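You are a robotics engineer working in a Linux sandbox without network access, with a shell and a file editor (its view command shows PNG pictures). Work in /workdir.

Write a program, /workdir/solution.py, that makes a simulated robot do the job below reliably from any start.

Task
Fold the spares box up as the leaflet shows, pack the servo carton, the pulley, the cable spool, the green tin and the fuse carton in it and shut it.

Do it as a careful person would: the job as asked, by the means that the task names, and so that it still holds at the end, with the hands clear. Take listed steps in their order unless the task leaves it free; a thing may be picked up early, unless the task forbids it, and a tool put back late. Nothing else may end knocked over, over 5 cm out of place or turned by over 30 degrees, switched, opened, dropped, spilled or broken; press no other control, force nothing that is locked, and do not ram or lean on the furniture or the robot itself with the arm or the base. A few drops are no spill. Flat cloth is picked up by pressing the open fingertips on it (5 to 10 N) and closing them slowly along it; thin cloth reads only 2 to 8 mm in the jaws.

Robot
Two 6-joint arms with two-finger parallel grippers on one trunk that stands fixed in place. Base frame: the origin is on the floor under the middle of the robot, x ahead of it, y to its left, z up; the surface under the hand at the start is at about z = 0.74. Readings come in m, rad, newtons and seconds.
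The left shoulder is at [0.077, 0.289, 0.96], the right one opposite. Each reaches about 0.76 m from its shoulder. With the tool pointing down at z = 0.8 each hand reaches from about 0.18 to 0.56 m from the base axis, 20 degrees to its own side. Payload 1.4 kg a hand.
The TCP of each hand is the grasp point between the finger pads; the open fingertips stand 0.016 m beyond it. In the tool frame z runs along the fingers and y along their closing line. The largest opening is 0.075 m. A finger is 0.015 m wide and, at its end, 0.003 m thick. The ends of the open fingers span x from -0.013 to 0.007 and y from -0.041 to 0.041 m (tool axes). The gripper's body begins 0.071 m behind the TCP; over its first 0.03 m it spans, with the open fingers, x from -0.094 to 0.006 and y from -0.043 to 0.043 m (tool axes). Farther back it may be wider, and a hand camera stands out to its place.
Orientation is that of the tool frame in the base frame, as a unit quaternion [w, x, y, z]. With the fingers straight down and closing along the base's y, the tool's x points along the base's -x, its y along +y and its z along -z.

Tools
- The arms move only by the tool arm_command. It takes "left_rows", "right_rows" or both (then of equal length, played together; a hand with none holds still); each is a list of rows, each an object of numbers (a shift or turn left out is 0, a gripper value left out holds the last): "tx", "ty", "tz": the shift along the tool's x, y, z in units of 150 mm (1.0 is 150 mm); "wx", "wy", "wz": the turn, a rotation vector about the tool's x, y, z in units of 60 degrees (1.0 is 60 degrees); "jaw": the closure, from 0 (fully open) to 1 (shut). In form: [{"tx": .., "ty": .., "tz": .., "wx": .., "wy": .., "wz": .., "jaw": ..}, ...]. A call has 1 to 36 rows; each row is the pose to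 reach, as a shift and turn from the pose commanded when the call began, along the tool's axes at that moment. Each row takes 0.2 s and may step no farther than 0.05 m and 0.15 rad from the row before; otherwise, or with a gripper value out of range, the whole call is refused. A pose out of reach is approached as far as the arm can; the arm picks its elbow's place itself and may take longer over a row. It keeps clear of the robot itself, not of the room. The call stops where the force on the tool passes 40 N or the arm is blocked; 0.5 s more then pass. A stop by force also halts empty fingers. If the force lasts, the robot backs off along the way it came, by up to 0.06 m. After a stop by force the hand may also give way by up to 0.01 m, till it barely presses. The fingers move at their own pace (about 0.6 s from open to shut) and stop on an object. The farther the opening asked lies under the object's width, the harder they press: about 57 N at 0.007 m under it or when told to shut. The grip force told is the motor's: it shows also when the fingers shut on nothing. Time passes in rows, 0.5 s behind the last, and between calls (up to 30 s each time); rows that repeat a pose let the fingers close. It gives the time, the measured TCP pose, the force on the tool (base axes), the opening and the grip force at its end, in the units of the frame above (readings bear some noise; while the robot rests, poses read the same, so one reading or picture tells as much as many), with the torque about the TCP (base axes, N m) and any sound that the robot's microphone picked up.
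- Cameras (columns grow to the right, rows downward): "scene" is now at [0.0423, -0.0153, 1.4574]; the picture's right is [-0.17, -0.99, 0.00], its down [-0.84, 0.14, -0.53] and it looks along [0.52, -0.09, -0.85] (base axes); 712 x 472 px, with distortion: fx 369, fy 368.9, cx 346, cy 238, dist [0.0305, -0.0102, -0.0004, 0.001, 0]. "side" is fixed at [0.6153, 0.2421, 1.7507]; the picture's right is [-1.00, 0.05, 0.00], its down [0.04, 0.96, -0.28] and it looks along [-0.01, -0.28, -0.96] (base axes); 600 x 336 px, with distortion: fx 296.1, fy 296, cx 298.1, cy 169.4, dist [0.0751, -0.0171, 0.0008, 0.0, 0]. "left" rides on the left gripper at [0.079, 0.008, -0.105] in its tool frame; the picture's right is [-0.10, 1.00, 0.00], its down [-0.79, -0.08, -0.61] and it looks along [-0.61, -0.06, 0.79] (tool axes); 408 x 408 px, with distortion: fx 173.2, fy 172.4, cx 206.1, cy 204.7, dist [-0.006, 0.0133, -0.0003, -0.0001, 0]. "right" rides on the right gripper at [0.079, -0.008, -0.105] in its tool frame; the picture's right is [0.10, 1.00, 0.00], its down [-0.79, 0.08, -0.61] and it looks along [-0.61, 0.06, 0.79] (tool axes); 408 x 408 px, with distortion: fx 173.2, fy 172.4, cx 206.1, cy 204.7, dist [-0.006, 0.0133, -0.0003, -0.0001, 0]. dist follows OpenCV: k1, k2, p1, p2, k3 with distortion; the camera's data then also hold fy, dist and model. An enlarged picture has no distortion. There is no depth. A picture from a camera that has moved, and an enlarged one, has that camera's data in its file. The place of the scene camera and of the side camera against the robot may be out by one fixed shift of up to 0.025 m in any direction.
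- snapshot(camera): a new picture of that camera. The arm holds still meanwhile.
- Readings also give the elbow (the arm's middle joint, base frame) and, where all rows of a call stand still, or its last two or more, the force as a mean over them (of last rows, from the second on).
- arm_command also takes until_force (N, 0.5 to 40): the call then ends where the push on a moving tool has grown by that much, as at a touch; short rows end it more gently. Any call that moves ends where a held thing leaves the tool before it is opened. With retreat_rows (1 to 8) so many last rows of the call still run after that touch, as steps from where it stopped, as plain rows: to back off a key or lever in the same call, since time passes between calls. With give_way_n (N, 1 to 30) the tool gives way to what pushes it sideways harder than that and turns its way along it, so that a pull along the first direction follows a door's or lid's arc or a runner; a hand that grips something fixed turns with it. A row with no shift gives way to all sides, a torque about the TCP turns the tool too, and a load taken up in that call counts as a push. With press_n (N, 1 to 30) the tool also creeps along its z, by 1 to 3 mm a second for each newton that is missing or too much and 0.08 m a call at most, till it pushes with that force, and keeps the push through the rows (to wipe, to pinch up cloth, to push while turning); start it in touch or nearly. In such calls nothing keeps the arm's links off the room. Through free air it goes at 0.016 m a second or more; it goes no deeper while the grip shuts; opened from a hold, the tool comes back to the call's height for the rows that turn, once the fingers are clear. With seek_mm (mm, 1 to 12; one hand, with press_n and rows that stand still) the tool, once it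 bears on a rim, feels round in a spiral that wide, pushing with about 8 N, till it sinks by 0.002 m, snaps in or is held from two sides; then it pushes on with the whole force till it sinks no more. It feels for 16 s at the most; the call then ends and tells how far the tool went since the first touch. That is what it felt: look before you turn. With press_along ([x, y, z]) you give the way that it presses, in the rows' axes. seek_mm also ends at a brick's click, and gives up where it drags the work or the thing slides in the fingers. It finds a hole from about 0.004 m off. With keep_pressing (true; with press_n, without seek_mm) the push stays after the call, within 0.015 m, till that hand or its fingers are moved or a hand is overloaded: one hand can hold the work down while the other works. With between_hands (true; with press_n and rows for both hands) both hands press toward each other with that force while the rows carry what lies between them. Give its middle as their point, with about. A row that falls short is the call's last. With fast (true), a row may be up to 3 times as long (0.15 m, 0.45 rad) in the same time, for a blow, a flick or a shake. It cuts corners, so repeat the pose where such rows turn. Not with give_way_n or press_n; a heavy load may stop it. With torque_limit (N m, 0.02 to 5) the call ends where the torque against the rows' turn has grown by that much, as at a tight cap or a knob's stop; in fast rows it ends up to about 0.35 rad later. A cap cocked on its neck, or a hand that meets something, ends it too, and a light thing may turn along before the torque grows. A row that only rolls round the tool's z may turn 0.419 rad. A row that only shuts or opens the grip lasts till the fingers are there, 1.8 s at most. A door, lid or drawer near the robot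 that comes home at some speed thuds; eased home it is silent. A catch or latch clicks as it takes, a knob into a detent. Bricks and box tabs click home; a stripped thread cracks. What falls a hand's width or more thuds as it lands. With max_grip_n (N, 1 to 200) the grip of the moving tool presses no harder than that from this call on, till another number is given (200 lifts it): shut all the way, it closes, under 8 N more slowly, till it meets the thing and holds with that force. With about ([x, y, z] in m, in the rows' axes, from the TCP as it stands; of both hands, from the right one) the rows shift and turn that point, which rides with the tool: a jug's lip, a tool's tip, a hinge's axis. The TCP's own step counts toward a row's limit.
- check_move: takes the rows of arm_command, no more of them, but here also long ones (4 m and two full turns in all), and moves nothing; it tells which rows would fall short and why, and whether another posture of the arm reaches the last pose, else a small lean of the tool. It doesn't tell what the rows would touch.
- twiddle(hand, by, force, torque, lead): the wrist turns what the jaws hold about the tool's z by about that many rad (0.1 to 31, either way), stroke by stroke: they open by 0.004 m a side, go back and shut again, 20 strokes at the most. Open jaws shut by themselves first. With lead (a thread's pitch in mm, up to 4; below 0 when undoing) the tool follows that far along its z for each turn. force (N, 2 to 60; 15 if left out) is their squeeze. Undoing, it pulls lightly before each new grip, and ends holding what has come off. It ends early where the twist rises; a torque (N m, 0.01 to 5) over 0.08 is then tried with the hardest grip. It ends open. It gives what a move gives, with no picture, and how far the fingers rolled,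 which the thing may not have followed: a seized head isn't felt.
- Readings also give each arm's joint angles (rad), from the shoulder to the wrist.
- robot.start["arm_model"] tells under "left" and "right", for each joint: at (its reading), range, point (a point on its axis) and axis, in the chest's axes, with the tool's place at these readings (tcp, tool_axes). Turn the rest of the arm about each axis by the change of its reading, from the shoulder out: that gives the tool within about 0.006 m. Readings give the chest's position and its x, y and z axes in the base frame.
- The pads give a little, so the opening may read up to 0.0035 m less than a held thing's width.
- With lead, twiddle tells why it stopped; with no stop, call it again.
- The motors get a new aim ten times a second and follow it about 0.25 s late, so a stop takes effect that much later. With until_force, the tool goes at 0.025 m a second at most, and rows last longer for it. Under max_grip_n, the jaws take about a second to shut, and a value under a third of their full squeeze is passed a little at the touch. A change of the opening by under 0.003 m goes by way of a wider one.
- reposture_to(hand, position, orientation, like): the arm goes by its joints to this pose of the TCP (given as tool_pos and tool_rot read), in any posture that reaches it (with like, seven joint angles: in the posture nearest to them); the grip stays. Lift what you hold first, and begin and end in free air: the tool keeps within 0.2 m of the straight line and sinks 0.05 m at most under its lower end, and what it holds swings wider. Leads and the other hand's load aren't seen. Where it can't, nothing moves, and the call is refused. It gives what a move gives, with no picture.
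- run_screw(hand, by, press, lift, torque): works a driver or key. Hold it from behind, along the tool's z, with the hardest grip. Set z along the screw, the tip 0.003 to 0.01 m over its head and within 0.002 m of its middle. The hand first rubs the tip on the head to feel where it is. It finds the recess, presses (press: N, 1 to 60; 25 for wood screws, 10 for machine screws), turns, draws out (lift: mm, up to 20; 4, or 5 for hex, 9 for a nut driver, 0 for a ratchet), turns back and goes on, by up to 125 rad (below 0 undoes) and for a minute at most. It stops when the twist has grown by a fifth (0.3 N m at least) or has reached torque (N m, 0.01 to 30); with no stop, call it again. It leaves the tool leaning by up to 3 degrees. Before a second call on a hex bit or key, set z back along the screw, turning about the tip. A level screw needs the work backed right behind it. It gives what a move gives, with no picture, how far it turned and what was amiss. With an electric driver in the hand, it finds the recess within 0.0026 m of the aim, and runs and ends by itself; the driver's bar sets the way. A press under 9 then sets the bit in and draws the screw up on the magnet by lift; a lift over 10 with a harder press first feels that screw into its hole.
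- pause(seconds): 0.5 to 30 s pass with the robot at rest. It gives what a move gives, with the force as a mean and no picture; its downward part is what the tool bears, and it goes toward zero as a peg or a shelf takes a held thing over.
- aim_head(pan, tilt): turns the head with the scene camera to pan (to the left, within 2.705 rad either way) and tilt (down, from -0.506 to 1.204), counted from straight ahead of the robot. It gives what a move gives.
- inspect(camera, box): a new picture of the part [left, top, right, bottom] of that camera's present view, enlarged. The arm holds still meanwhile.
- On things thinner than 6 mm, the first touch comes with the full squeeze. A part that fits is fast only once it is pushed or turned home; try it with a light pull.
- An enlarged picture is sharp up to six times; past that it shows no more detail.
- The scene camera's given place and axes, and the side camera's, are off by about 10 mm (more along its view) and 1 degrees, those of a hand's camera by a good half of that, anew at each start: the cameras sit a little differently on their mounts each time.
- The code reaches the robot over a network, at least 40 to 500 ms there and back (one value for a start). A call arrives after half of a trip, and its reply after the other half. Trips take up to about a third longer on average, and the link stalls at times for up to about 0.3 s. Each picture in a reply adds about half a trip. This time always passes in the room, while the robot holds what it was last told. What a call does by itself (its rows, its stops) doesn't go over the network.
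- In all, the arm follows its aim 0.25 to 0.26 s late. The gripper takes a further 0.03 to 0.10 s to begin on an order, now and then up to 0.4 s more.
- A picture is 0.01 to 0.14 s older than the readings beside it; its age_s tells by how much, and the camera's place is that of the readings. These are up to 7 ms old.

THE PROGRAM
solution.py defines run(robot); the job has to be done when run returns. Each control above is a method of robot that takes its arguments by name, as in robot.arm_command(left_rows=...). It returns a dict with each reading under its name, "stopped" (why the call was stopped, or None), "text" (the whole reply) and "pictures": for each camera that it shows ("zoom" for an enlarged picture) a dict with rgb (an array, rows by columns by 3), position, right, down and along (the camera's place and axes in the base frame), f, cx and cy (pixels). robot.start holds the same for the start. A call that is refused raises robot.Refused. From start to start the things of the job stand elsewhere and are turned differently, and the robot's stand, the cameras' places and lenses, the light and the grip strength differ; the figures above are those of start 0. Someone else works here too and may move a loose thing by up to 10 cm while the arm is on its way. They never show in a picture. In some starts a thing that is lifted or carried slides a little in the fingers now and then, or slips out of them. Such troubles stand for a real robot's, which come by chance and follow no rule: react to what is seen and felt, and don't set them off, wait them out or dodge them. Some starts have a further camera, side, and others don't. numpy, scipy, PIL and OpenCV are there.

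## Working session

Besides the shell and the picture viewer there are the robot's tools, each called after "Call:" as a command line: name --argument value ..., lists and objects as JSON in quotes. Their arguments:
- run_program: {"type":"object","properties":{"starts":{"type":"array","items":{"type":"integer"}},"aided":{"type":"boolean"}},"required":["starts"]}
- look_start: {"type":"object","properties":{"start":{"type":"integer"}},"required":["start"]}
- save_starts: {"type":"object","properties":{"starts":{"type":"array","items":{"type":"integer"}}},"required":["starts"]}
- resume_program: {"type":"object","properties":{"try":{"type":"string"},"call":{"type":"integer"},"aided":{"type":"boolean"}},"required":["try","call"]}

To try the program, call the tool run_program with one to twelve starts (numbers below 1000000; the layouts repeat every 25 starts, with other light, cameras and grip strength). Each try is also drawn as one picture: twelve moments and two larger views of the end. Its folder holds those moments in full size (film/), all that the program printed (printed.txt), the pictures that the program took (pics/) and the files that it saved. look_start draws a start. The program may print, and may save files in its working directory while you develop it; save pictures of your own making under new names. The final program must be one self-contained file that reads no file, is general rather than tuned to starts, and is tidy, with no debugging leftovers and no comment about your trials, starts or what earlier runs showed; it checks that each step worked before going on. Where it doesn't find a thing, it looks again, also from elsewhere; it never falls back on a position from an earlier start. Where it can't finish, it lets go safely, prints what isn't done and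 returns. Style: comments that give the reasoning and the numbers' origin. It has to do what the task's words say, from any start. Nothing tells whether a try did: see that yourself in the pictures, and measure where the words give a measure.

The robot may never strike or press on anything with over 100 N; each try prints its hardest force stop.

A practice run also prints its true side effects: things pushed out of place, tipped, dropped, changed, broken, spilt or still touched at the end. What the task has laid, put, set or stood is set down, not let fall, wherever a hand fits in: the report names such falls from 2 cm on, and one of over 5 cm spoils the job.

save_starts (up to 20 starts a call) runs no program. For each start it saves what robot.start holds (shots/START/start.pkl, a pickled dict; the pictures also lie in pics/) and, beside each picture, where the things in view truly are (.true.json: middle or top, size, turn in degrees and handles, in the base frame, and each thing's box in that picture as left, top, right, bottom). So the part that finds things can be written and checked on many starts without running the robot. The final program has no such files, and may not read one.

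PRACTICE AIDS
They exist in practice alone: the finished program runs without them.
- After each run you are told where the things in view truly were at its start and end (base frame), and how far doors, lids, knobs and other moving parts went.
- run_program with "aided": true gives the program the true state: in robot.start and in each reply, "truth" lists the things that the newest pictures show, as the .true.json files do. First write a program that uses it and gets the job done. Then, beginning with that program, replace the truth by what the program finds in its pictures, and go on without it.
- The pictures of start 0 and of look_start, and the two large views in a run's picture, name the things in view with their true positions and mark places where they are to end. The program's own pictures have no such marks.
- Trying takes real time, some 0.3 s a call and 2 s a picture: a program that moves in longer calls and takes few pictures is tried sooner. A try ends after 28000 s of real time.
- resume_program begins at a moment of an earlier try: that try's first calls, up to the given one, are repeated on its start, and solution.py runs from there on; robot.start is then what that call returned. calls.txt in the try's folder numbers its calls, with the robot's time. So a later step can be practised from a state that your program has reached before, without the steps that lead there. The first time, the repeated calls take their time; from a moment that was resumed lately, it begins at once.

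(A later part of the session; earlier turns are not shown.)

```bash
cd /workdir/dev; ls; cat mk.sh; cat e2.py; cat e3.py; cat d0.py
```

```text
a.png
b.png
base.py
cal1.py
cal2.py
cal3.py
cal4.pkl
cal4.py
cal5.py
counter.txt
d0.py
dbg.py
e1.py
e2.py
e3.py
e4.py
e5.py
e6.py
e7.py
e8.py
ed.py
exp1.py
exp2.py
geo.py
kin.py
lg.sh
lib.py
lib_old.py
m0.png
m1.png
m18.png
m9.png
mk.sh
mm.py
mont.py
o1
o2
old
p1_geom.py
p2_box.py
p3_rig.py
p4_cal.py
p4_room.py
p5_plan.py
p6_fold.py
p6_lid.py
p6_things.py
p7_job.py
p8_pack.py
rect.png
rect.py
s3.py
s5.py
sim2.py
sim4.py
sm.sh
summ.py
t1.py
t10.py
t11.py
t12.py
t13.py
t14.py
t15.py
t16.py
t17.py
t18.py
t19.py
t2.py
t20.py
t21.py
t22.py
t23.py
t24.py
t25.py
t26.py
t27.py
t28.py
t29.py
t3.py
t30.py
t31.py
t32.py
t4.py
t5.py
t6.py
t7.py
t8.py
t9.py
t_ik.py
top.py
vis0.py
#!/bin/sh
cd /workdir/dev; cat p1_geom.py p2_box.py p3_rig.py p4_room.py p5_plan.py p4_cal.py p6_fold.py p6_lid.py p6_things.py p7_job.py p8_pack.py d0.py "$@" > ../solution.py; python3 -m py_compile ../solution.py
@guarded
def run(robot):
    j=Job(Rig(Counted(robot)))
    j.look_round();keep('cal',j)
    j.done|={*THINGS,'things','tray'};j.failures['lid']=2
    Step.shuffled=(lambda f: lambda s,n: f(s,0 if n==2 and j.pending()[0]==['lid'] else n))(Step.shuffled)
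    j.work()
    log('DONE')
def peek(g,h):
    r=g.robot.inspect(camera=h,box=[90,90,330,310])
    if 'truth' in r: g.reply=dict(g.reply,truth=r['truth'])
LAST={}
def changes(r):
    T=truth_of(r);o=[]
    for n,t in T.items():
        if 'now' in t and abs(t['now']-LAST.get(n,0))>=2: LAST[n]=t['now'];o.append(f"{''.join(w[0] for w in n.split())}={t['now']:.0f}")
    if 'spares box' in T:
        b=T['spares box'];v=np.r_[np.array(b['centre'])*1000,b['yaw'],b['tilt']]
        if np.abs(v-LAST.get('box',0)).max()>=2: LAST['box']=v;o.append('box '+ints(v))
    return ' '.join(o)
def ints(v): return '('+' '.join(f'{x:.0f}' for x in v)+')'
def T(j,h,tag):
    g=j.rig;a=g[h];I=inverse(j.box)
    log(CALLS[0],tag,'at'+ints(apply(I,a.at[:3,3])),'lag'+ints(I[:3,:3]@(a.key.T-a.at)[:3,3]),'w%.1f'%a.width,'F'+ints(I[:3,:3]@a.force),changes(g.reply),(g.reply['stopped'] or '')[:70])
def keep(name,j,**m):
    d={k:v for k,v in j.__dict__.items() if k not in('rig','room','more')}
    room={k:v for k,v in j.room.__dict__.items() if k not in('field','blocks','reserved')}
    save(name,j.rig,job=d,room=room,clicks=j.rig.clicks,**m)
def load_room(d):
    r=Room.__new__(Room);r.__dict__.update(d);r.height=np.where(r.height==30,-1,r.height)
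    r.blocks=[loaded_tray(r.tray)] if r.tray is not None else []
    r.reserved=d.get('reserved',[]);r.raise_field();return r
def job(robot,run,start,name):
    g,m=load(robot,f'{run:03d}_start{start}',name);j=Job(g);j.__dict__.update(m['job']);j.room=load_room(m['room']);g.clicks=m['clicks'];j.more=m;return j,g
def resync(j):
    """after a replay: take the arms as they are"""
    g=j.rig;g.take(g.robot.start)
    for h,a in g.arms.items():
        a.sent=a.told;a.key=Key(a.at,a.width);a.trim=np.zeros(6);g.jump(h,pose(UP*max(0,830-a.at[2,3]))@a.at)
    j.park();j.relocate();log('resync',{k:round(v) for k,v in j.angles.items()})
def guarded(f):
    def run(robot):
        try: f(robot)
        except Exception as e:
            import traceback;log('CRASH',''.join(l for l in traceback.format_exc().splitlines(True) if '~' not in l and '^' not in l)[-700:])
    return run
def where(j,name):
    t=truth_of(j.rig.reply)
    if name not in t or 'spares box' not in t: return '?'
    p=apply(inverse(true_box(j.rig.reply)),np.array(t[name]['centre'])*1000);return name+ints([*p,wrap(t[name]['yaw']-t['spares box']['yaw']),t[name].get('tilt',0)])

# ---- debugging helpers (not part of the final program)
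import pickle,os,glob
np.set_printoptions(precision=1,suppress=True,linewidth=220)
def log(*a):
    with open('log.txt','a') as f: print(*a,file=f)
def truth_of(r): return {t['name'].replace('spares box ',''):t for t in r.get('truth',[])}
def true_box(r):
    b=truth_of(r)['spares box']
    return on_table(b['centre'][0]*1000,b['centre'][1]*1000,b['yaw'])
def angles_of(r):
    T=truth_of(r)
    s=' '.join(f"{''.join(w[0] for w in n.split())}={t['now']:.0f}" for n,t in T.items() if 'now' in t and abs(t['now'])>.5)
    if 'spares box' in T:
        b=T['spares box'];s+=f" box{np.array(b['centre'])*1000} y{b['yaw']:.0f} t{b['tilt']}"
    return s
CALLS=[0]
class Counted:
    def __init__(s,robot): s.r=robot;s.start=robot.start;s.Refused=robot.Refused
    def __getattr__(s,n):
        def f(**k):
            CALLS[0]+=1;r=getattr(s.r,n)(**k)
            for l in r['text'].split('\n'):
                if any(w in l for w in('sound','click','heard','thud','short','reach')): log('   !!',CALLS[0],l[:200])
            return r
        return f
def say(tag,g,B,*hs):
    I=inverse(B)
    log(f"[{CALLS[0]}] {tag} t={g.reply.get('time_s')}",*[f"{h[0]} at{apply(I,g[h].at[:3,3])} aim{apply(I,g[h].key.T[:3,3])} F{B[:3,:3].T@g[h].force} w{g[h].width:.1f}" for h in hs],angles_of(g.reply),(g.reply['stopped'] or '')[:60])
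def P(B,tip,z,x): return B@pose(tip,axes(z,x))
CAMS={}
def look(g,cam,p,size):
    if cam not in CAMS: CAMS[cam]=g.picture(cam)
    c=CAMS[cam];X=apply(inverse(c.told),p);u,v=c.pixels(X);k=size/2/X[2]*c.f[0];W,H=c.size;a=k*W/H
    r=g.robot.inspect(camera=cam,box=[int(max(0,u-a)),int(max(0,v-k)),int(min(W,u+a)),int(min(H,v+k))])
    if 'truth' in r: g.reply=dict(g.reply,truth=r['truth'])
def save(name,g,**more):
    pickle.dump(({h:(dict(a.__dict__,model=None,key=(a.key.T,a.key.jaw,a.key.load)),a.model.mount,a.model.x) for h,a in g.arms.items()},CALLS[0],more),open(f'{name}.pkl','wb'));log('saved',name,'after call',CALLS[0])
def load(robot,run,name):
    g=Rig.__new__(Rig);g.robot=Counted(robot);g.reply=robot.start
    A,CALLS[0],more=pickle.load(open(f'/workdir/runs/{run}/{name}.pkl','rb'))
    g.arms={}
    for h,(d,m,x) in A.items():
        a=g.arms[h]=Arm.__new__(Arm);a.__dict__.update(d);a.model=ArmModel(h,m);a.model.x=x;a.adrift=d.get('adrift',False);a.load=None
        k=d.get('key');a.key=Key(k[0],k[1],k[2][:3],k[2][3:]) if k else Key(a.at,d['jaw'])
    return g,more
def tilted(lean,deg): return -UP*cos(deg)-np.array([*lean,0])*sin(deg)
def jsay(tag,g,B,h):
    a=g[h];I=inverse(B)
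    log(f"[{CALLS[0]}] {tag} t={g.reply.get('time_s')} at{apply(I,a.at[:3,3])} aim{apply(I,a.key.T[:3,3])} F{B[:3,:3].T@a.force} lag(mrad){1000*(joints_for(h,a.sent)-a.q)}",(g.reply['stopped'] or '')[:40])

DEBUG={}

EX_={}
def tab(j,h,tag):
    t=truth_of(j.rig.reply)
    for k in('front wall','wall top','inner wall','left front ear','right front ear','left side','right side'):
        if k in t: EX_[k]=t[k]['now']
    f,w,i=[EX_.get(k,0) for k in('front wall','wall top','inner wall')]
    p=apply(panel_poses(dict(front=f,top=w,inner=i))['inner'],[60,-175,1.5]);a=j.rig[h];I=inverse(j.box)
    log(CALLS[0],tag,f'{f:.1f},{w:.1f},{i:.1f} tab {p[1]:.1f} {p[2]:.1f} w{a.width:.1f}',ints(apply(I,a.at[:3,3])[1:]),'F'+ints((I[:3,:3]@a.force)[1:]),'g%.0f'%j.rig.reply[h+'_grip_force'],
        's',*[round(EX_.get(k,0)) for k in('left side','right side')],'c',j.rig.clicks,(j.rig.reply['stopped'] or '')[30:70])

VAR=[]
def VARIANT():
    if not VAR:
        f='/workdir/dev/counter.txt'
        VAR.append(len(open(f).read()));open(f,'a').write('x');log('== VARIANT',VAR[0])
    return VAR[0]
def watch(j,h):
    look(j.rig,'scene',apply(j.box,[0,20,60]),260)
    t=truth_of(j.rig.reply)
    if 'lid' not in t or 'back wall' not in t: peek(j.rig,h)

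def lidlog(j,h,tag):
    g=j.rig;a=g[h];I=inverse(j.box)
    r=g.robot.inspect(camera=h,box=[40,40,368,368]);t=truth_of(r)
    if 'lid' not in t or 'flap' not in t and 'lid flap' not in t or tag in('low','off','home','left','later'):
        look(g,'scene',apply(j.box,[0,20,60]),260);t={**truth_of(g.reply),**t}
    o=''
    if 'spares box' in t:
        b=t['spares box'];Bt=on_table(b['centre'][0]*1000,b['centre'][1]*1000,b['yaw']);o+=' box'+ints([*apply(I,Bt[:3,3])[:2],wrap(b['yaw']-yaw_of(j.box)),b['tilt']])
    P=lambda n,k: apply(I,np.array(t[n][k])*1000)
    if 'back wall' in t: o+=' b%.1f'%t['back wall']['now']
    if 'lid' in t: o+=' l%.1f hinge'%t['lid']['now']+ints(P('lid','pivot')[1:])
    n=[k for k in t if k.endswith('flap')]
    if n:
        p,c=P(n[0],'pivot'),P(n[0],'centre');d=unit((c-p)*[0,1,1]);N=apply(I@a.at,NOSE[:8]);push=np.array([0,-d[2],d[1]]);q=N[(N@push).argmax()]
        o+=' f%.1f at'%t[n[0]]['now']+ints(p[1:])+' tip'+ints((p+35.2*d)[1:])+' r%.0f gap%.1f'%((q-p)@d,-(q-p)@push-1.5)
    log(CALLS[0],tag,'at'+ints(apply(I,a.at[:3,3])[1:]),'lag'+ints(I[:3,:3]@(a.key.T-a.at)[:3,3]),'F'+ints((I[:3,:3]@a.force)[1:]),o,(g.reply['stopped'] or '')[:60])
```

```bash
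cd /workdir/dev; cat p3_rig.py
```

```text
# ---------------------------------------------------------------- moving

def from_quaternion(w, x, y, z):
    v = np.array([x, y, z]) * math.copysign(1.0, w)
    s = np.linalg.norm(v)
    return from_rotvec(v / max(s, 1e-9) * 2 * math.atan2(s, abs(w)))


def to_quaternion(R):
    w = to_rotvec(R)
    angle = np.linalg.norm(w)
    return [math.cos(angle / 2), *map(float, w / max(angle, 1e-9) * math.sin(angle / 2))]


def fractions(legs, mm, deg):
    """Equal parts that cut every leg (a pair of poses) into steps no longer than these."""
    steps = [gap(a, b) for a, b in legs]
    n = max(1, *(math.ceil(max(np.linalg.norm(d[:3]) / mm, math.degrees(np.linalg.norm(d[3:])) / deg) - 1e-3) for d in steps))
    return np.arange(1, n + 1) / n


class Key:
    """A state of a hand: its true tool pose, its opening, and the force (N) and torque (N mm, about
    the tool's origin) that it is to put on the work, in base axes."""

    def __init__(self, T, jaw=None, force=(0, 0, 0), torque=(0, 0, 0), at=None):
        self.T, self.jaw = T, jaw
        self.load = np.r_[force, np.add(torque, 0 if at is None else cross(at - T[:3, 3], force))].astype(float)

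    def with_jaw(self, jaw):
        return Key(self.T, jaw, self.load[:3], self.load[3:])

    def within(self, frame):
        """This key, given in a frame, in the base frame."""
        return Key(frame @ self.T, self.jaw, frame[:3, :3] @ self.load[:3], frame[:3, :3] @ self.load[3:])

    def raised(self, mm):
        """The same pose higher up, and without its load."""
        return Key(pose(UP * mm) @ self.T, self.jaw)

    def towards(self, other, s):
        load = self.load + s * (other.load - self.load)
        return Key(blend(self.T, other.T, s), self.jaw + s * (other.jaw - self.jaw), load[:3], load[3:])


class Arm:
    """One arm's state. 'key' is what was last asked of it and 'sent' the pose that the controller
    holds for that. The joints are springs, so a load is asked for by sending each joint that much
    further; 'trim' is a further joint offset that makes up for friction. 'load' holds the corners
    of a thing in the fingers, in the tool's frame."""

    STIFFNESS = np.array([80.0, 80.0, 80.0, 10.0, 10.0, 10.0]) * 1000

    def __init__(self, hand, start):
        self.hand = hand
        self.read(start)
        self.model = ArmModel(hand, inverse(self.told) @ Picture(start['pictures'][hand]).told)
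        self.sent, self.trim, self.key = self.told, np.zeros(6), Key(self.at, self.width)
        self.adrift, self.load = False, None

    def read(self, reply):
        h = self.hand
        self.told = pose(np.array(reply[h + '_tool_pos']) * 1000, from_quaternion(*reply[h + '_tool_rot'])) @ pose(TIP)
        # The pose is given with more digits than the joint angles are.
        self.q = joints_for(h, self.told)
        self.force = np.array(reply.get(h + '_mean force', reply[h + '_ft_force']))
        self.torque = np.array(reply[h + '_wrist_torque']) * 1000
        self.width = reply[h + '_grip_width'] * 1000

    @property
    def at(self):
        return self.model.tool(self.q)

    @property
    def camera(self):
        return self.at @ self.model.lens()

    @property
    def lag(self):
        return float(np.linalg.norm((self.key.T - self.at)[:3, 3]))

    @classmethod
    def spring(cls, hand, q, force, torque):
        """How much further the joints have to be sent to bear a load."""
        T, p, a = chain(hand, q)
        return (a * (cross(T[..., None, :3, 3] - p, force[..., None, :]) + torque[..., None, :])).sum(-1) / cls.STIFFNESS

    def order(self, key):
        """The pose to send for a key."""
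        q = self.model.readings_for(key.T)
        q = q + self.trim + self.spring(self.hand, q, key.load[:3], key.load[3:])
        if min(slack(q), slack(self.model.joints_for(key.T))) < -0.03:
            raise Failed(f'the {self.hand} arm cannot reach {np.round(key.T[:3, 3])}')
        return chain(self.hand, q)[0]


class Rig:
    """The robot, moved in true (calibrated) coordinates."""

    def __init__(self, robot):
        self.robot = robot
        self.arms = {hand: Arm(hand, robot.start) for hand in SIDE}
        self.reply, self.clicks = robot.start, 0

    def __getitem__(self, hand):
        return self.arms[hand]

    def take(self, reply):
        self.reply = reply
        self.clicks += sum(line.count('click') for line in reply['text'].splitlines() if line.startswith('heard'))
        for arm in self.arms.values():
            arm.read(reply)
        return reply['stopped']

    def pause(self, seconds=0.5):
        self.take(self.robot.pause(seconds=seconds))

    def picture(self, camera):
        return Picture(self.robot.snapshot(camera=camera)['pictures'][camera])

    def zoom(self, camera, box):
        return Picture(self.robot.inspect(camera=camera, box=[int(v) for v in box])['pictures']['zoom'])

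    def play(self, paths, step=20.0, turn=7.0, hold=0, **options):
        """Runs the hands through their lists of keys or poses (hand -> list, equally long) together.

        Each leg is cut into rows of at most step mm and turn degrees, and within the controller's
        own limit for a row (50 mm, 0.15 rad). Returns why it stopped, or None.
        """
        rows = {h: [(self[h].sent, self[h].key)] for h in paths}
        for keys in zip(*paths.values()):
            keys = [k if isinstance(k, Key) else Key(k) for k in keys]
            legs = {h: (rows[h][-1][1], k.with_jaw(rows[h][-1][1].jaw if k.jaw is None else k.jaw)) for h, k in zip(paths, keys)}
            for s in fractions([(a.T, b.T) for a, b in legs.values()], step, turn):
                goals = {h: a.towards(b, s) for h, (a, b) in legs.items()}
                ends = {h: (rows[h][-1][0], self[h].order(key)) for h, key in goals.items()}
                for part in fractions(ends.values(), 46.0, 8.4):
                    for h, (a, b) in ends.items():
                        rows[h].append((blend(a, b, part), goals[h]))
        return self.send({h: r[1:] + r[-1:] * hold for h, r in rows.items()}, **options)

    def send(self, rows, **options):
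        for i in range(0, len(next(iter(rows.values()))), 36):
            part, args = {h: r[i:i + 36] for h, r in rows.items()}, {}
            for h, r in part.items():
                tcp = pose(-TIP)
                steps = [np.r_[gap(self[h].sent @ tcp, T @ tcp) / np.repeat([150.0, math.pi / 3], 3), np.clip(1 - key.jaw / 75, 0, 1)]
                         for T, key in r]
                args[h + '_rows'] = [dict(zip(('tx', 'ty', 'tz', 'wx', 'wy', 'wz', 'jaw'), map(float, s))) for s in steps]
            stopped = self.take(self.robot.arm_command(**args, **options))
            if stopped:
                # After a stop the controller holds both hands about where they are.
                idle = {h: [arm.key] for h, arm in self.arms.items() if h not in rows and arm.key.load.any()}
                for arm in self.arms.values():
                    arm.sent, arm.trim, arm.key = arm.told, np.zeros(6), Key(arm.at, arm.key.jaw)
                    arm.adrift = True
                # Card that gives way in the fingers is reported as a lost thing; the move then just goes on.
                lost = re.search(r'row (\d+).*left the tool', stopped)
                if not lost or any(self[h].load is not None for h in rows) or (idle and self.play(idle, hold=1)):
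                    return stopped
                for h, r in part.items():
                    self[h].key.jaw = r[int(lost[1]) - 1][1].jaw
                return self.play({h: [key for _, key in r[i + int(lost[1]) - 1:]] for h, r in rows.items()}, **options)
            # A row that falls short ends the call, and the controller then holds a pose somewhere near it.
            short = re.search(r'out of reach[^:]*: row (\d+)', self.reply['text'])
            for h, r in part.items():
                self[h].sent, self[h].key = r[int(short[1]) - 1 if short else -1]
                self[h].adrift |= bool(short)
            if short:
                return 'out of reach'
        return None

    def move(self, hand, *keys, **options):
        return self.play({hand: keys}, **options)

    def settle(self, *hands, within=1.5):
        """Makes up for the joints' friction, which leaves a free hand up to 10 mm short of its key."""
        for _ in range(3):
            short = [self[hand] for hand in hands if self[hand].lag >= within]
            for arm in short:
                arm.trim += np.clip(arm.model.readings_for(arm.key.T) - arm.q, -0.04, 0.04)
            if not short or self.play({arm.hand: [arm.key] for arm in short}, hold=1):
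                break

    def grip(self, hand, jaw, rows=3, **options):
        return self.send({hand: [(self[hand].sent, self[hand].key.with_jaw(jaw))] * rows}, **options)

    def jump(self, hand, T):
        """Goes by the joints to a pose in free air; the controller's pose is known exactly after it."""
        arm = self[hand]
        arm.trim, key = np.zeros(6), Key(T, arm.key.jaw)
        sent = arm.order(key)
        try:
            stopped = self.take(self.robot.reposture_to(hand=hand, position=[float(v) / 1000 for v in apply(sent, -TIP)],
                                                        orientation=to_quaternion(sent[:3, :3])))
        except self.robot.Refused:
            return 'refused'
        arm.sent, arm.key = (arm.told, Key(arm.at, key.jaw)) if stopped else (sent, key)
        arm.adrift = bool(stopped)
        return stopped
```

```bash
cd /workdir/dev; cat p7_job.py
```

```text
# ---------------------------------------------------------------- the job

# A step that scores this much is done where the box stands.
EASY = 14.0
# How often one move may fail before the job is given up.
PATIENCE = 3


class Job:
    def __init__(self, rig):
        self.rig, self.angles = rig, {}
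        self.box = self.room = self.scene = None
        self.done, self.failures, self.move, self.rolled = set(), {}, None, False
        # Where the things were last seen, and where those that are packed stand in the box.
        self.things, self.packed = {}, {}
        # The tray's pose now and before it was drawn nearer.
        self.tray, self.home, self.drawn = None, None, False

    # ------------------------------------------------------------ looking

    def look_round(self):
        """Finds the blank, calibrates the arms and the scene camera on it, and maps the room."""
        rig = self.rig
        rig.take(rig.robot.aim_head(pan=0.0, tilt=1.0))
        pictures = [rig.picture('scene')]
        rig.play({hand: [Key(parked(hand), 75)] for hand in SIDE}, step=40, hold=1)
        camera, why = pictures[0].told, 'the blank is not in view'
        for _ in range(4):
            pictures.append(rig.picture('scene'))
            before = find_blank(pictures[-1], camera)
            if before is None:
                continue
            box = camera @ inverse(before.camera)
            box = on_table(*box[:2, 3], yaw_of(box))
            # Till the camera is calibrated, things may stand 35 mm from where they seem to.
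            self.room = Room(pictures, camera, box, doubt=35)
            try:
                self.box = calibrate(rig, self.room, box, pictures)
            except Failed as failure:
                why = str(failure)
                log('FAILED', why)
                self.park()
                continue
            pictures.append(rig.picture('scene'))
            after = fit_box(pictures[-1], before.camera, spread(25, 1.5), widest=5)
            corners = [pictures[-1].flat(apply(inverse(fit.camera), RIM[::100])) for fit in (before, after)]
            if after.share > 0.7 and np.abs(corners[0] - corners[1]).max() < 2.5:
                self.scene = self.box @ after.camera
                self.room = Room(pictures, self.scene, self.box)
                self.tray = self.room.tray
                return
            why = 'the blank was moved meanwhile'
            log('FAILED', why)
        raise Failed(why)

    def fit(self, hand, doubt, guesses=({},)):
        """Lays the model over what a hand camera sees, from the best of these guesses at the creases in doubt."""
        camera, picture = self.rig[hand].camera, self.rig.picture(hand)
        doubt = {**{k: 6.0 for k, a in self.angles.items() if a and a != 90}, **doubt}
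        # The things' colours would be taken for those of card and table.
        for name, T in self.packed.items():
            picture.hide(apply(inverse(camera) @ self.box @ T, THINGS[name].corners(CARD)))
        if self.rig[hand].load is not None:
            picture.hide(apply(inverse(camera) @ self.rig[hand].at, self.rig[hand].load))

        def best_fit(box):
            guess = inverse(box) @ camera
            cov = level_play(guess, 8, 3) + spread(1.0, 0.4)
            return max((fit_box(picture, guess, cov, {**self.angles, **more}, doubt, widest=14) for more in guesses), key=lambda fit: fit.count)

        fit = best_fit(self.box)
        if fit.share < 0.75:
            box = search_box(picture, camera, {**self.angles, **guesses[0]}, self.box)
            fit = max(fit, fit if box is None else best_fit(box), key=lambda fit: fit.count)
        log('   fit', hand, fit.count, round(fit.share, 2), *[f"{''.join(w[0] for w in k.split())}{fit.angles[k]:.0f}({fit.doubt[k]:.0f})" for k in doubt if fit.doubt[k] < 0.8 * doubt[k]])
        return fit

    def refresh(self, hand, doubt=None, guesses=({},)):
        """Measures the box's place, and the creases in doubt, from the hand camera as it stands."""
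        arm, fit = self.rig[hand], self.fit(hand, doubt or {}, guesses)
        if fit.count < 90 or fit.share < 0.55:
            raise Failed('the box does not look as it should')
        # Keep the spot under the fingers exact when the pose is laid flat on the table.
        seen = arm.camera @ inverse(fit.camera)
        spot = apply(inverse(seen), [*arm.at[:2, 3], TABLE_Z])
        self.box = on_table(*(arm.at[:3, 3] - rot(UP, yaw_of(seen)) @ spot)[:2], yaw_of(seen))
        log('   box', self.box[:2, 3], round(yaw_of(self.box), 1))
        return fit

    def view(self, spot, distance, sights=(-UP,)):
        """Brings a hand camera to look at a spot (in the box frame); returns that hand."""
        ways = Ways(viewpoints(np.asarray(spot, float), distance, np.array(sights)), box_points(self.angles, also=self.shapes()))
        choice = choose(self.rig, self.room, self.box, ways)
        if choice is None:
            raise Failed('no hand can get a view there')
        self.park(other(choice.hand))
        self.go(choice.hand, choice.way.keys[0].within(self.box))
        return choice.hand

    def shapes(self):
        """The shapes that the box may spring or fall into at this stage, its last known one first."""
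        if 'lid' in self.angles:
            shapes = [{'back': back, 'lid': lid} for back, lid in ((33, 0), (50, 25), (53, 50), (70, 70), (85, 85), (88, 92))]
        elif 'back' in self.angles:
            shapes = [{'floor': floor, 'back': back} for floor, back in ((33, 0), (42, 0), (0, 33), (15, 18), (0, 15), (0, 0))]
        elif 'top' in self.angles and 'front' not in self.done:
            bends = ((0, 25, 0), (15, 28, 0), (38, 28, 0)) + ((52, 45, 8), (52, 52, 45), (52, 48, 63), (89, 76, 104)) * self.rolled
            shapes = [dict(zip(('front', 'top', 'inner'), bend)) for bend in bends]
        else:
            shapes = []
        return [{**self.angles, **shape} for shape in [{}, *shapes]]

    def relocate(self):
        """Finds the box with the scene camera, and measures it anew from above."""
        picture = self.rig.picture('scene')
        for near in (self.box, None):
            found = []
            for shape in self.shapes():
                box = search_box(picture, self.scene, shape, near)
                if box is not None:
                    guess = inverse(box) @ self.scene
                    found.append((fit_box(picture, guess, level_play(guess, 8, 3) + spread(1.0, 0.2), shape, widest=5).count, box, shape))
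            if found:
                _, self.box, self.angles = max(found, key=lambda match: match[0])
                try:
                    return self.measure(self.view([0, 50, 0], 330))
                except Failed:
                    self.park()
        raise Failed('the box cannot be found')

    def measure(self, hand):
        """Measures every crease that is free to move and can be made out."""
        self.measure_shape(hand)
        doubt = {name: 15.0 for name, angle in self.angles.items() if angle != 90 and name in (*SIDES, *EARS, *TUCKS)}
        fit = self.refresh(hand, doubt)
        self.angles.update({name: max(0.0, fit.angles[name]) for name in doubt if fit.doubt[name] < 4})

    def measure_shape(self, hand):
        """Finds out which of its possible shapes the box is in."""
        shapes = self.shapes()
        names = [name for name in ('front', 'top', 'inner', 'floor', 'back', 'lid') if len({shape.get(name) for shape in shapes}) > 1]
        fit = self.refresh(hand, dict.fromkeys(names, 10), shapes)
        self.angles.update({name: max(0.0, fit.angles.get(name, 0)) for name in names})
        if 'floor' in names:
            # Either the tray stands tipped or the lid is in the air.
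            bend = max(fit.angles['floor'] + fit.angles['back'], 0)
            self.angles.update({'floor': bend, 'back': 0} if self.angles['floor'] > 20 else {'floor': 0, 'back': bend})

    # ------------------------------------------------------------ getting about

    def go(self, hand, key):
        walls, back = box_points(self.angles), inverse(np.eye(4) if self.box is None else self.box)
        travel(self.rig, self.room, hand, key, lambda points: walls.query(apply(back, points))[0])

    def park(self, *hands):
        for hand in hands or SIDE:
            if np.abs(gap(self.rig[hand].key.T, parked(hand))[:3]).max() > 10:
                self.go(hand, Key(parked(hand)))

    def rise(self, hand, height):
        """Lifts a hand to this height over the table. An arm at full stretch can do so only if it draws in as well."""
        arm = self.rig[hand]
        inwards, lift = unit((shoulder(hand) - arm.at[:3, 3]) * [1, 1, 0]), TABLE_Z + height - arm.at[2, 3]
        ends = [pose(inwards * mm + UP * lift * part) @ arm.at for part in (1, 0.6, 0.3) for mm in range(0, 61, 10)]
        if lift > 5:
            self.rig.move(hand, max(ends, key=lambda T: min(0.03, arm.model.slack(arm.model.joints_for(T)))), step=12, hold=1)

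    def clear(self):
        """Lets go of whatever the hands touch, lifts them off the work and parks them."""
        for hand, arm in self.rig.arms.items():
            if arm.load is not None:
                self.put_aside(hand)
            arm.trim, low = np.zeros(6), arm.at[2, 3] < TABLE_Z + 110
            self.rig.move(hand, *[Key(arm.at, min(75.0, arm.width + 25 * low) if arm.width > 1 else 0)] * 3)
            # The lid reaches up to 140 mm when it lifts off the table.
            self.rise(hand, 150 if 'back' in self.angles else 110)
            if arm.adrift:
                self.rig.jump(hand, arm.key.T)
        self.park()

    def take_hold(self, hand, key, grip=200):
        """Comes down to a key in the box frame, and either grips the wall there or presses on the card."""
        rig, key = self.rig, key.within(self.box)
        rig.move(hand, key.raised(40), key.raised(8), key.raised(0), step=14)
        if key.jaw == ASTRIDE:
            rig.grip(hand, 0, 5, max_grip_n=grip)
        # In some postures the joints' friction reads as 20 N and trips the force stop; a lighter press has to do then.
        for part in (1, 0.75, 0.55):
            stopped = rig.move(hand, Key(key.T, 0 if key.jaw == ASTRIDE else key.jaw, key.load[:3] * part), step=14, hold=1)
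            T(self, hand, 'holds')
            if not stopped:
                return
        raise Failed(f'the {hand} hand could not take hold of the box')

    def let_go(self, hand, jaw, rise=70):
        key = self.rig[hand].key.raised(0)
        self.rig.move(hand, key, *[key.with_jaw(jaw)] * 3, key.raised(rise).with_jaw(jaw), hold=1)

    def look_again(self, hand, planned, doubt):
        fit = self.refresh(hand, doubt)
        if np.linalg.norm(apply(self.box, RIM[::100]) - apply(planned, RIM[::100]), axis=1).max() > 45:
            raise Failed('the box is not where it was')
        return fit

    def begin(self, choice, doubt=None):
        """Brings the hand over its work and looks at it, with the other one parked or holding the box."""
        hand, helper, planned = choice.hand, other(choice.hand), self.box
        if choice.helps:
            self.park(hand)
            self.go(helper, choice.helps[0].keys[0].within(self.box))
            self.look_again(helper, planned, doubt)
            self.take_hold(helper, choice.helps[0].keys[1])
        else:
            self.park(helper)
        self.go(hand, choice.way.keys[0].within(self.box))
        return self.look_again(hand, planned, doubt)

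    def end(self, choice):
        self.let_go(other(choice.hand), choice.helps[0].keys[1].jaw)

    def slide(self, path):
        """Drags the box along these poses, taking a new grip where an arm's range ends."""
        rig, grips = self.rig, slide_grips(self.angles, (0, -15, 15, -30, 30), (0, -30, 30))
        while len(path) > 1:
            best = None
            for hand, arm in rig.arms.items():
                margins = np.minimum.accumulate(grips.margins(arm.model, self.room, path))
                values = np.where(margins >= TIGHT, margins - grips.cost + 4 * np.arange(len(path))[:, None], -np.inf)
                values[0], values[-1] = -np.inf, values[-1] + 8
                end, way = np.unravel_index(values.argmax(), values.shape)
                if values[end, way] > (best.score if best else -np.inf):
                    best, last = Choice(values[end, way], hand, grips.ways[way]), end
            if best is None:
                raise Failed('no hand can slide the box on')
            hand, key = best.hand, best.way.keys[1]
            self.begin(best)
            self.take_hold(hand, key, 40)
            # The table's friction is 0.4 of the press.
            drag = -0.4 * key.load[2] * unit(path[last][:3, 3] - path[0][:3, 3] + 1e-6)
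            if rig.move(hand, *[Key(box @ key.T, None, key.load[:3] + drag) for box in path[1:last + 1]], step=12, turn=4, hold=1):
                raise Failed('the box would not slide')
            T(self, hand, f'slid {last}/{len(path) - 1}')
            self.box, path = path[last], path[last:]
            rig.move(hand, Key(rig[hand].at))
            self.let_go(hand, key.jaw)
            self.refresh(hand)

    def pending(self):
        """The moves that are left, in the leaflet's order; those of one group may go in any order."""
        done, tipped_up = self.done, self.angles.get('floor', 0) > 0
        tucks = [name for name in TUCKS if name not in done]
        groups = [[name for name in group if name not in done] for group in (SIDES, EARS, ['top'], ['front'])]
        # Wings and flap are folded while the tray stands tipped and the lid lies on the table.
        groups += [['back'] * bool(tucks and not tipped_up), tucks, ['floor'] * bool(tucks or tipped_up)]
        groups += [[name for name in group if name not in done] for group in (['things'], THINGS, ['tray'], ['lid'])]
        return [group for group in groups if group]

    def next_move(self):
        """The easiest of the next moves and how to do it; the box is slid to a better place first if that helps."""
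        names, *later = self.pending()
        steps = {name: self.packing(name) if name in THINGS else plan_step(name, self.angles) for name in names}
        for name, step in steps.items():
            step.shuffled(self.failures.get(name, 0))

        def easiest():
            choices = {name: step.choose(self.rig, self.room, self.box) for name, step in steps.items()}
            # The box fills up as it is packed, so there the hardest thing goes first.
            self.move = (min if names[0] in THINGS else max)(names, key=lambda name: choices[name].score if choices[name] else -np.inf)
            return choices[self.move]

        choice = easiest()
        # The flat blank has nothing to grip, so it is slid as little as may be.
        flat = all(self.angles.get(side, 0) <= 55 for side in SIDES)
        if choice is None or choice.score < (3 if flat or self.move in THINGS else EASY):
            ahead, then = dict(self.angles), []
< truncated lines 278-313 >
...           if self.failures[self.move] > PATIENCE:
                    raise

    def do(self, choice):
        name = self.move
        if name in SIDES:
            self.crease(name, choice, 45, 77.5, 145)
        elif name in TUCKS:
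            # The wings have to go in by themselves, which takes a rest of 86 degrees; the flap is to stay springy.
            self.crease(name, choice, *((35.2, 50, 0) if name == 'flap' else (36.2, 86, 165)))
            self.rise(choice.hand, 150)
            self.measure_shape(choice.hand)
        elif name in EARS:
            self.ear(name, choice)
        elif name in THINGS:
            self.pack(name, choice)
        elif name == 'top':
            self.crease(name, choice, 50.4, 22)
        else:
            {'front': self.front, 'back': self.back, 'floor': self.lay_down, 'lid': self.shut}[name](choice)

    # ------------------------------------------------------------ folding

    def stroke(self, hand, s, length, rest, tilts):
        """Lifts a flap from its rest by tilting the hand. Returns the hand's tilt, or None if it was stopped."""
        rig, arm, press = self.rig, self.rig[hand], s.press

        def span(tilt):
            rise = min(length, s.inset * sin(max(tilt, 0)) + length * sin(rest))
            return s.inset * cos(tilt) + max(1.5, math.sqrt(length ** 2 - rise ** 2))

        # The jaws take up their slack under a light press, since tips that slide under load trip the
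        # force stop. The squeeze acts against the pinning tip's friction, about half of the press.
        reach, shove = span(0), press / 4 if rest < 15 else 0
        if (rig.move(hand, s.key(-3, 75, press=0, above=8), s.key(-3, 75, press=0, above=3), s.key(-3, 75, press=0),
                     *[s.key(-3, 75, press=6)] * 2, *[s.key(-3, reach, reach - 2, press=6)] * 4, s.key(-3, reach, reach - 2, press=press / 1.5),
                     *[s.key(-3, reach, reach - 2, shove=shove)] * 2, *[s.key(-3, reach, reach - 9, shove=shove)] * 2,
                     step=14, max_grip_n=0.46 * press + shove / 2)):
            T(self, hand, 'stopped')
            return None
        short = min(0.0, arm.width + 1.5 - span(0))
        stopped = rig.move(hand, *[s.key(t, span(t), span(t) + short - 9, shove=shove) for t in tilts])
        T(self, hand, f'stroke {span(tilts[-1]):.0f}')
        return None if stopped else tilts[-1]

    def press_over(self, hand, s, bend):
        """Presses a standing flap over, with the inner tip far enough in for the flap's edge to pass."""
        rig = self.rig
        angles = np.linspace(90, bend, 6)
        if not rig.move(hand, s.key(0, 75, press=0, above=8), s.key(0, 75, press=0), *[s.key(0, 75, press=10)] * 2,
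                        *[s.over(a, min(s.press, a / 7)) for a in angles], step=3, turn=4, hold=1, max_grip_n=20):
            rig.pause(SET)
        T(self, hand, f'over {bend:.0f}')
        rig.move(hand, s.over(120, 10), s.over(90, 8), s.key(10, 75, press=4), step=6)

    def crease(self, name, choice, length, least, bend=None):
        """Folds a flap that lies on the table till it rests at 'least' degrees or more.

        With a bend, it is stood up and then pressed over that far at least once; a bend of 0 only stands it up.
        """
        rig, hand, s = self.rig, choice.hand, choice.way.straddle
        creases = {name: 15, 'inner': 10} if name == 'top' else {name: 15}
        self.angles.setdefault(name, 0.0)
        up, closing = bend is not None, ((18, 26, 34)[VARIANT() % 3] if name == 'flap' else 34)
        fit, presses, best = self.begin(choice, creases), 0, 0
        for _ in range(14):
            self.angles.update({k: max(0.0, fit.angles[k]) for k in creases})
            rest = self.angles[name] + 0.87 * self.angles['inner'] if name == 'top' else self.angles[name]
            log('  rest', round(rest), changes(rig.reply))
            # Pressing it over again adds less each time, so the demand eases.
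            if rest >= least - 2 * max(presses - 1, 0) and (presses or not bend):
                return
            if presses > 2 and rest < best + 1.5:
                break
            best = max(best, rest)
            if bend and rest > 50:
                s = s.moved(min(1.45 * length, 71 - length * cos(rest)), self.box)
                rig.move(hand, s.key(0, 75, press=0, above=55), s.key(0, 75, press=0, above=20))
                self.press_over(hand, s, bend)
                self.angles[name], presses = bend * KEPT, presses + 1
            else:
                s = s.moved(min(68.5 - length * cos(rest), 75 - length), self.box)
                rig.move(hand, s.key(-3, 75, press=0, above=20))
                # While the flap is flat, only the pad's last 3 mm bear on it, so that stroke is short. The
                # wall top shares its bend with the inner wall, and needs a long one to keep any of it.
                tilts = (0, 3, 6, 10, 14, 18) if rest < 6 else (2, 8, 13, 19, 25, 30)
                tilt = self.stroke(hand, s, length, rest, tilts if up else (*tilts, tilts[-1] / 2 + 18, 37)) or 0
                if not tilt:
                    s.press = 19.0
                self.angles[name] = min(rest + 15, 45) if up else self.angles[name] + 8
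                # Under about 25 degrees of rest, closing the jaws only drags the box along.
                if up and tilt and rest > 22 and not rig.move(hand, s.closed(min(30, closing)), s.closed(closing), step=3, hold=2):
                    self.angles[name] = 60
                if tilt and (self.angles[name] == 60 or not up):
                    rig.pause(SET / 2)
                    T(self, hand, 'held')
                rig.move(hand, s.key(tilt, 75, press=8), s.key(tilt / 3, 75, press=0, above=3))
            rig.move(hand, s.key(0, 75, press=0, above=70), hold=1)
            fit = self.refresh(hand, creases, [{}, {name: rest}])
            if fit.angles.get('floor', 0) < self.angles.get('floor', 0) - 10:
                raise Failed('the tray has fallen back')
        raise Failed(f'the {name} would not fold')

    def ear(self, name, choice):
        rig, hand, side = self.rig, choice.hand, PANELS[name][0]
        self.angles.setdefault(name, 0.0)
        self.angles[side] = min(self.begin(choice).angles[side], 89)
        keys = [key.within(self.box) for key in ear_keys(name, self.angles[side], choice.way.lean, choice.way.rolls, 10)[0]]
        stopped = rig.move(hand, keys[0].raised(50), *keys, hold=1)
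        T(self, hand, 'bent')
        if stopped or rig[hand].lag > 18:
            raise Failed(f'the {name} jammed')
        rig.settle(hand, within=2.5)
        rig.pause(SET)
        T(self, hand, 'held')
        rig.move(hand, keys[9].raised(0), keys[8].raised(0), keys[8].raised(60), hold=1)
        self.end(choice)
        fit = self.refresh(hand, {name: 15}, [{name: angle} for angle in (88, 45, 0)])
        T(self, hand, 'left')
        # An ear that is well in hardly shows against the card behind it.
        self.angles[name] = fit.angles[name] if fit.doubt[name] < 5 else 88
        if self.angles[name] < 65:
            raise Failed(f'the {name} sprang back')

    def front(self, choice):
        """Raises the front wall, rolls its top and the inner wall over the ears, and gets the tabs into their slots."""
        self.begin(choice)
        for _ in range(3):
            if self.angles.get('front', 0) < 27:
                self.raise_front(choice.hand, choice.way.shape)
        if self.angles['front'] < 27:
            raise Failed('the front wall would not stay up')
        clicks = self.rig.clicks
        self.roll_front(choice.hand, choice.way.shape)
        locked = self.lock_front(choice, clicks + 2)
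        if not locked:
            raise Failed('the tabs did not click home')
        self.angles.update(LEAVES['front'])

    def raise_front(self, hand, shape):
        rig, keys = self.rig, [key.within(self.box) for key in front_keys(RAISE, *shape)]
        rig.move(hand, keys[0].raised(50), keys[0], step=12, hold=1, max_grip_n=200)
        rig.settle(hand)
        if rig.move(hand, *keys[1:], step=6, hold=1):
            raise Failed('the front wall would not rise')
        T(self, hand, 'lift')
        rig.pause(SET / 2)
        start = front_keys(ROLL, *shape)[0].within(self.box)
        rig.move(hand, *[key.raised(0).with_jaw(30) for key in keys[-2:3:-1]], keys[4].raised(50).with_jaw(30), start.raised(40), hold=1)
        self.measure_shape(hand)
        T(self, hand, 'lifted')

    def astride(self, shape, z, opening, press=0.0):
        return front_keys([(-71 + opening / 2, z, 0, -press, 0, opening)], *shape)[0].within(self.box)

    def roll_front(self, hand, shape):
        """Ends with the doubled wall between the fingers, near its foot."""
        rig, arm = self.rig, self.rig[hand]
        keys = [key.within(self.box) for key in front_keys(roll_path(self.angles), *shape)]
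        rig.move(hand, keys[0].raised(40), keys[0], step=12, hold=1, max_grip_n=200)
        rig.settle(hand)
        self.rolled = True
        for k, key in enumerate(keys[1:-3]):
            if rig.move(hand, key, step=8, hold=1):
                raise Failed('the front wall would not roll')
            tab(self, hand, f'key {k + 1}')
        for _ in range(7):
            rig.move(hand, *keys[-3:-1], step=6, hold=1)
            height = arm.at[2, 3] - TABLE_Z
            tab(self, hand, 'down')
            # High up, a squeeze bends the inner wall down, so that the hand gets lower next time. Low down,
            # the tabs scrape over the floor, and they jam there unless the hand rises as it closes.
            rig.move(hand, self.astride(shape, min(height - 4, 38) if height > 25 else max(height + 8, 15), 10), step=3, hold=2)
            tab(self, hand, 'closed')
            if height <= 25 and arm.width < 15:
                return
            rig.move(hand, keys[-3].raised(height - 31), step=6)
        raise Failed('the inner wall would not go down')

    def lock_front(self, choice, clicks):
        """Squeezes the doubled wall till both tabs have clicked, if need be with the other hand pressing on its top."""
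        rig, hand, helper, shape = self.rig, choice.hand, other(choice.hand), choice.way.shape

        # A squeeze draws the tabs over their slots, but its friction keeps them from sinking; so it is eased in turns.
        def squeeze(*forces):
            for force in forces:
                if rig.clicks < clicks:
                    rig.move(hand, self.astride(shape, 13, 10, 5).with_jaw(0 if force else 13), step=3, hold=6, max_grip_n=force or 200)
                    tab(self, hand, f'SQUEEZE {force}')

        squeeze(0, 20)
        self.end(choice)
        if rig.clicks < clicks:
            self.box = pose(self.box[:3, 1] * (self.box[:3, 1] @ (rig[hand].at - rig[hand].key.T)[:3, 3])) @ self.box
            above, key = (key.within(self.box) for key in choice.helps[1].keys)
            self.go(helper, above)
            rig.move(helper, key.raised(12), hold=1)
            rig.settle(helper)
            rig.move(helper, key.raised(2), *[key.raised(0).towards(key, part) for part in (0.3, 0.6, 1)], step=4, hold=4)
            tab(self, helper, 'PRESSED')
            squeeze(0, 24, 0, 36, 0, 200, 0)
            rig.move(helper, key.raised(0), above, hold=1)
        for jaw in (13, ASTRIDE):
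            rig.grip(hand, jaw, 2, max_grip_n=200)
        rig.move(hand, rig[hand].key.raised(70), hold=1)
        tab(self, hand, 'left')
        return rig.clicks >= clicks

    def tip(self, choice):
        """Takes the tray through some angles by a side wall. It may turn in the pinch; then it is put back."""
        rig, hand, G, turns = self.rig, choice.hand, choice.way.G, choice.way.turns
        self.begin(choice)
        key = tipping(G, turns[0]).with_jaw(30).within(self.box)
        rig.move(hand, key.raised(50), key.raised(0), hold=1)
        rig.settle(hand, within=2.5)
        rig.grip(hand, 0, 6, max_grip_n=200)
        for start, deg in zip(turns, turns[1:]) if rig[hand].width > 1 else ():
            rig.move(hand, *[tipping(G, a).within(self.box) for a in np.linspace(start, deg, 9)[1:]], turn=5, hold=1)
            T(self, hand, f'tipped {deg}')
            self.angles.update({'floor': deg, 'back': 0})
            if deg == max(turns):
                rig.pause(SET)
            elif deg > start:
                fit = self.fit(hand, {'floor': 10}, [{'floor': deg * part} for part in (1, 0.6, 0.2)])
                if fit.angles['floor'] + 3 * fit.doubt['floor'] < deg - 8:
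                    rig.move(hand, *[tipping(G, a).within(self.box) for a in np.linspace(deg, deg - fit.angles['floor'], 4)], turn=5)
                    break
        self.let_go(hand, 30)
        self.angles.setdefault('back', 0.0)
        self.measure_shape(hand)
        T(self, hand, 'left')

    def back(self, choice):
        """Bends the back wall's crease by tipping the tray up. It stays tipped, with the lid flat on the table."""
        self.tip(choice)
        if not self.angles['floor']:
            raise Failed('the back wall would not stay bent')

    def lay_down(self, choice):
        self.tip(choice)
        if self.angles['floor']:
            raise Failed('the box would not stand level')

    def shut(self, choice):
        """Swings the lid over, tucks its flap in and presses it home, and then looks whether it stays."""
        rig, rear, front = self.rig, choice.hand, other(choice.hand)
        log('shut', ints(10 * choice.way.R[:, 1]), ints(10 * choice.way.R[:, 2]), ints(10 * choice.helps[0].R[:, 1]), ints(10 * choice.helps[0].R[:, 2]), {k: round(self.angles.get(k, 0)) for k in ('back', 'lid', 'flap')})
        self.angles.setdefault('lid', 0.0)
        # From behind the lid there is little to see, so only the front hand looks.
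        self.park(front)
        self.go(rear, choice.way.keys[0].within(self.box))
        self.go(front, choice.helps[0].keys[0].within(self.box))
        fit = self.look_again(front, self.box, {'back': 10, 'lid': 5})
        self.angles.update({name: max(0.0, fit.angles[name]) for name in ('back', 'lid')})
        hands = LidHands(rig, self.box, rear, choice.way.R, choice.helps[0].R)
        hands.j = self
        rows = swing_rows(self.angles['back'], self.angles['lid'])
        if self.angles['back'] + self.angles['lid'] <= AJAR:
            self.angles.update(back=53, lid=50)
            hands.swing(rows)
            hands.tuck()
        hands.press_home()
        self.angles.update(back=88, lid=92)
        # From the side, a lid that gapes by 2 degrees stands out against the table.
        self.measure_shape(self.view([0, -40, 40], 290, [rot(EY, deg) @ -UP for deg in (-42, 42)]))
        for _ in range(2): lidlog(self, rear, 'later'); rig.pause(30)
        lidlog(self, rear, 'later')
        if self.angles['back'] + self.angles['lid'] < 175:
            raise Failed('the lid does not stay shut')
```

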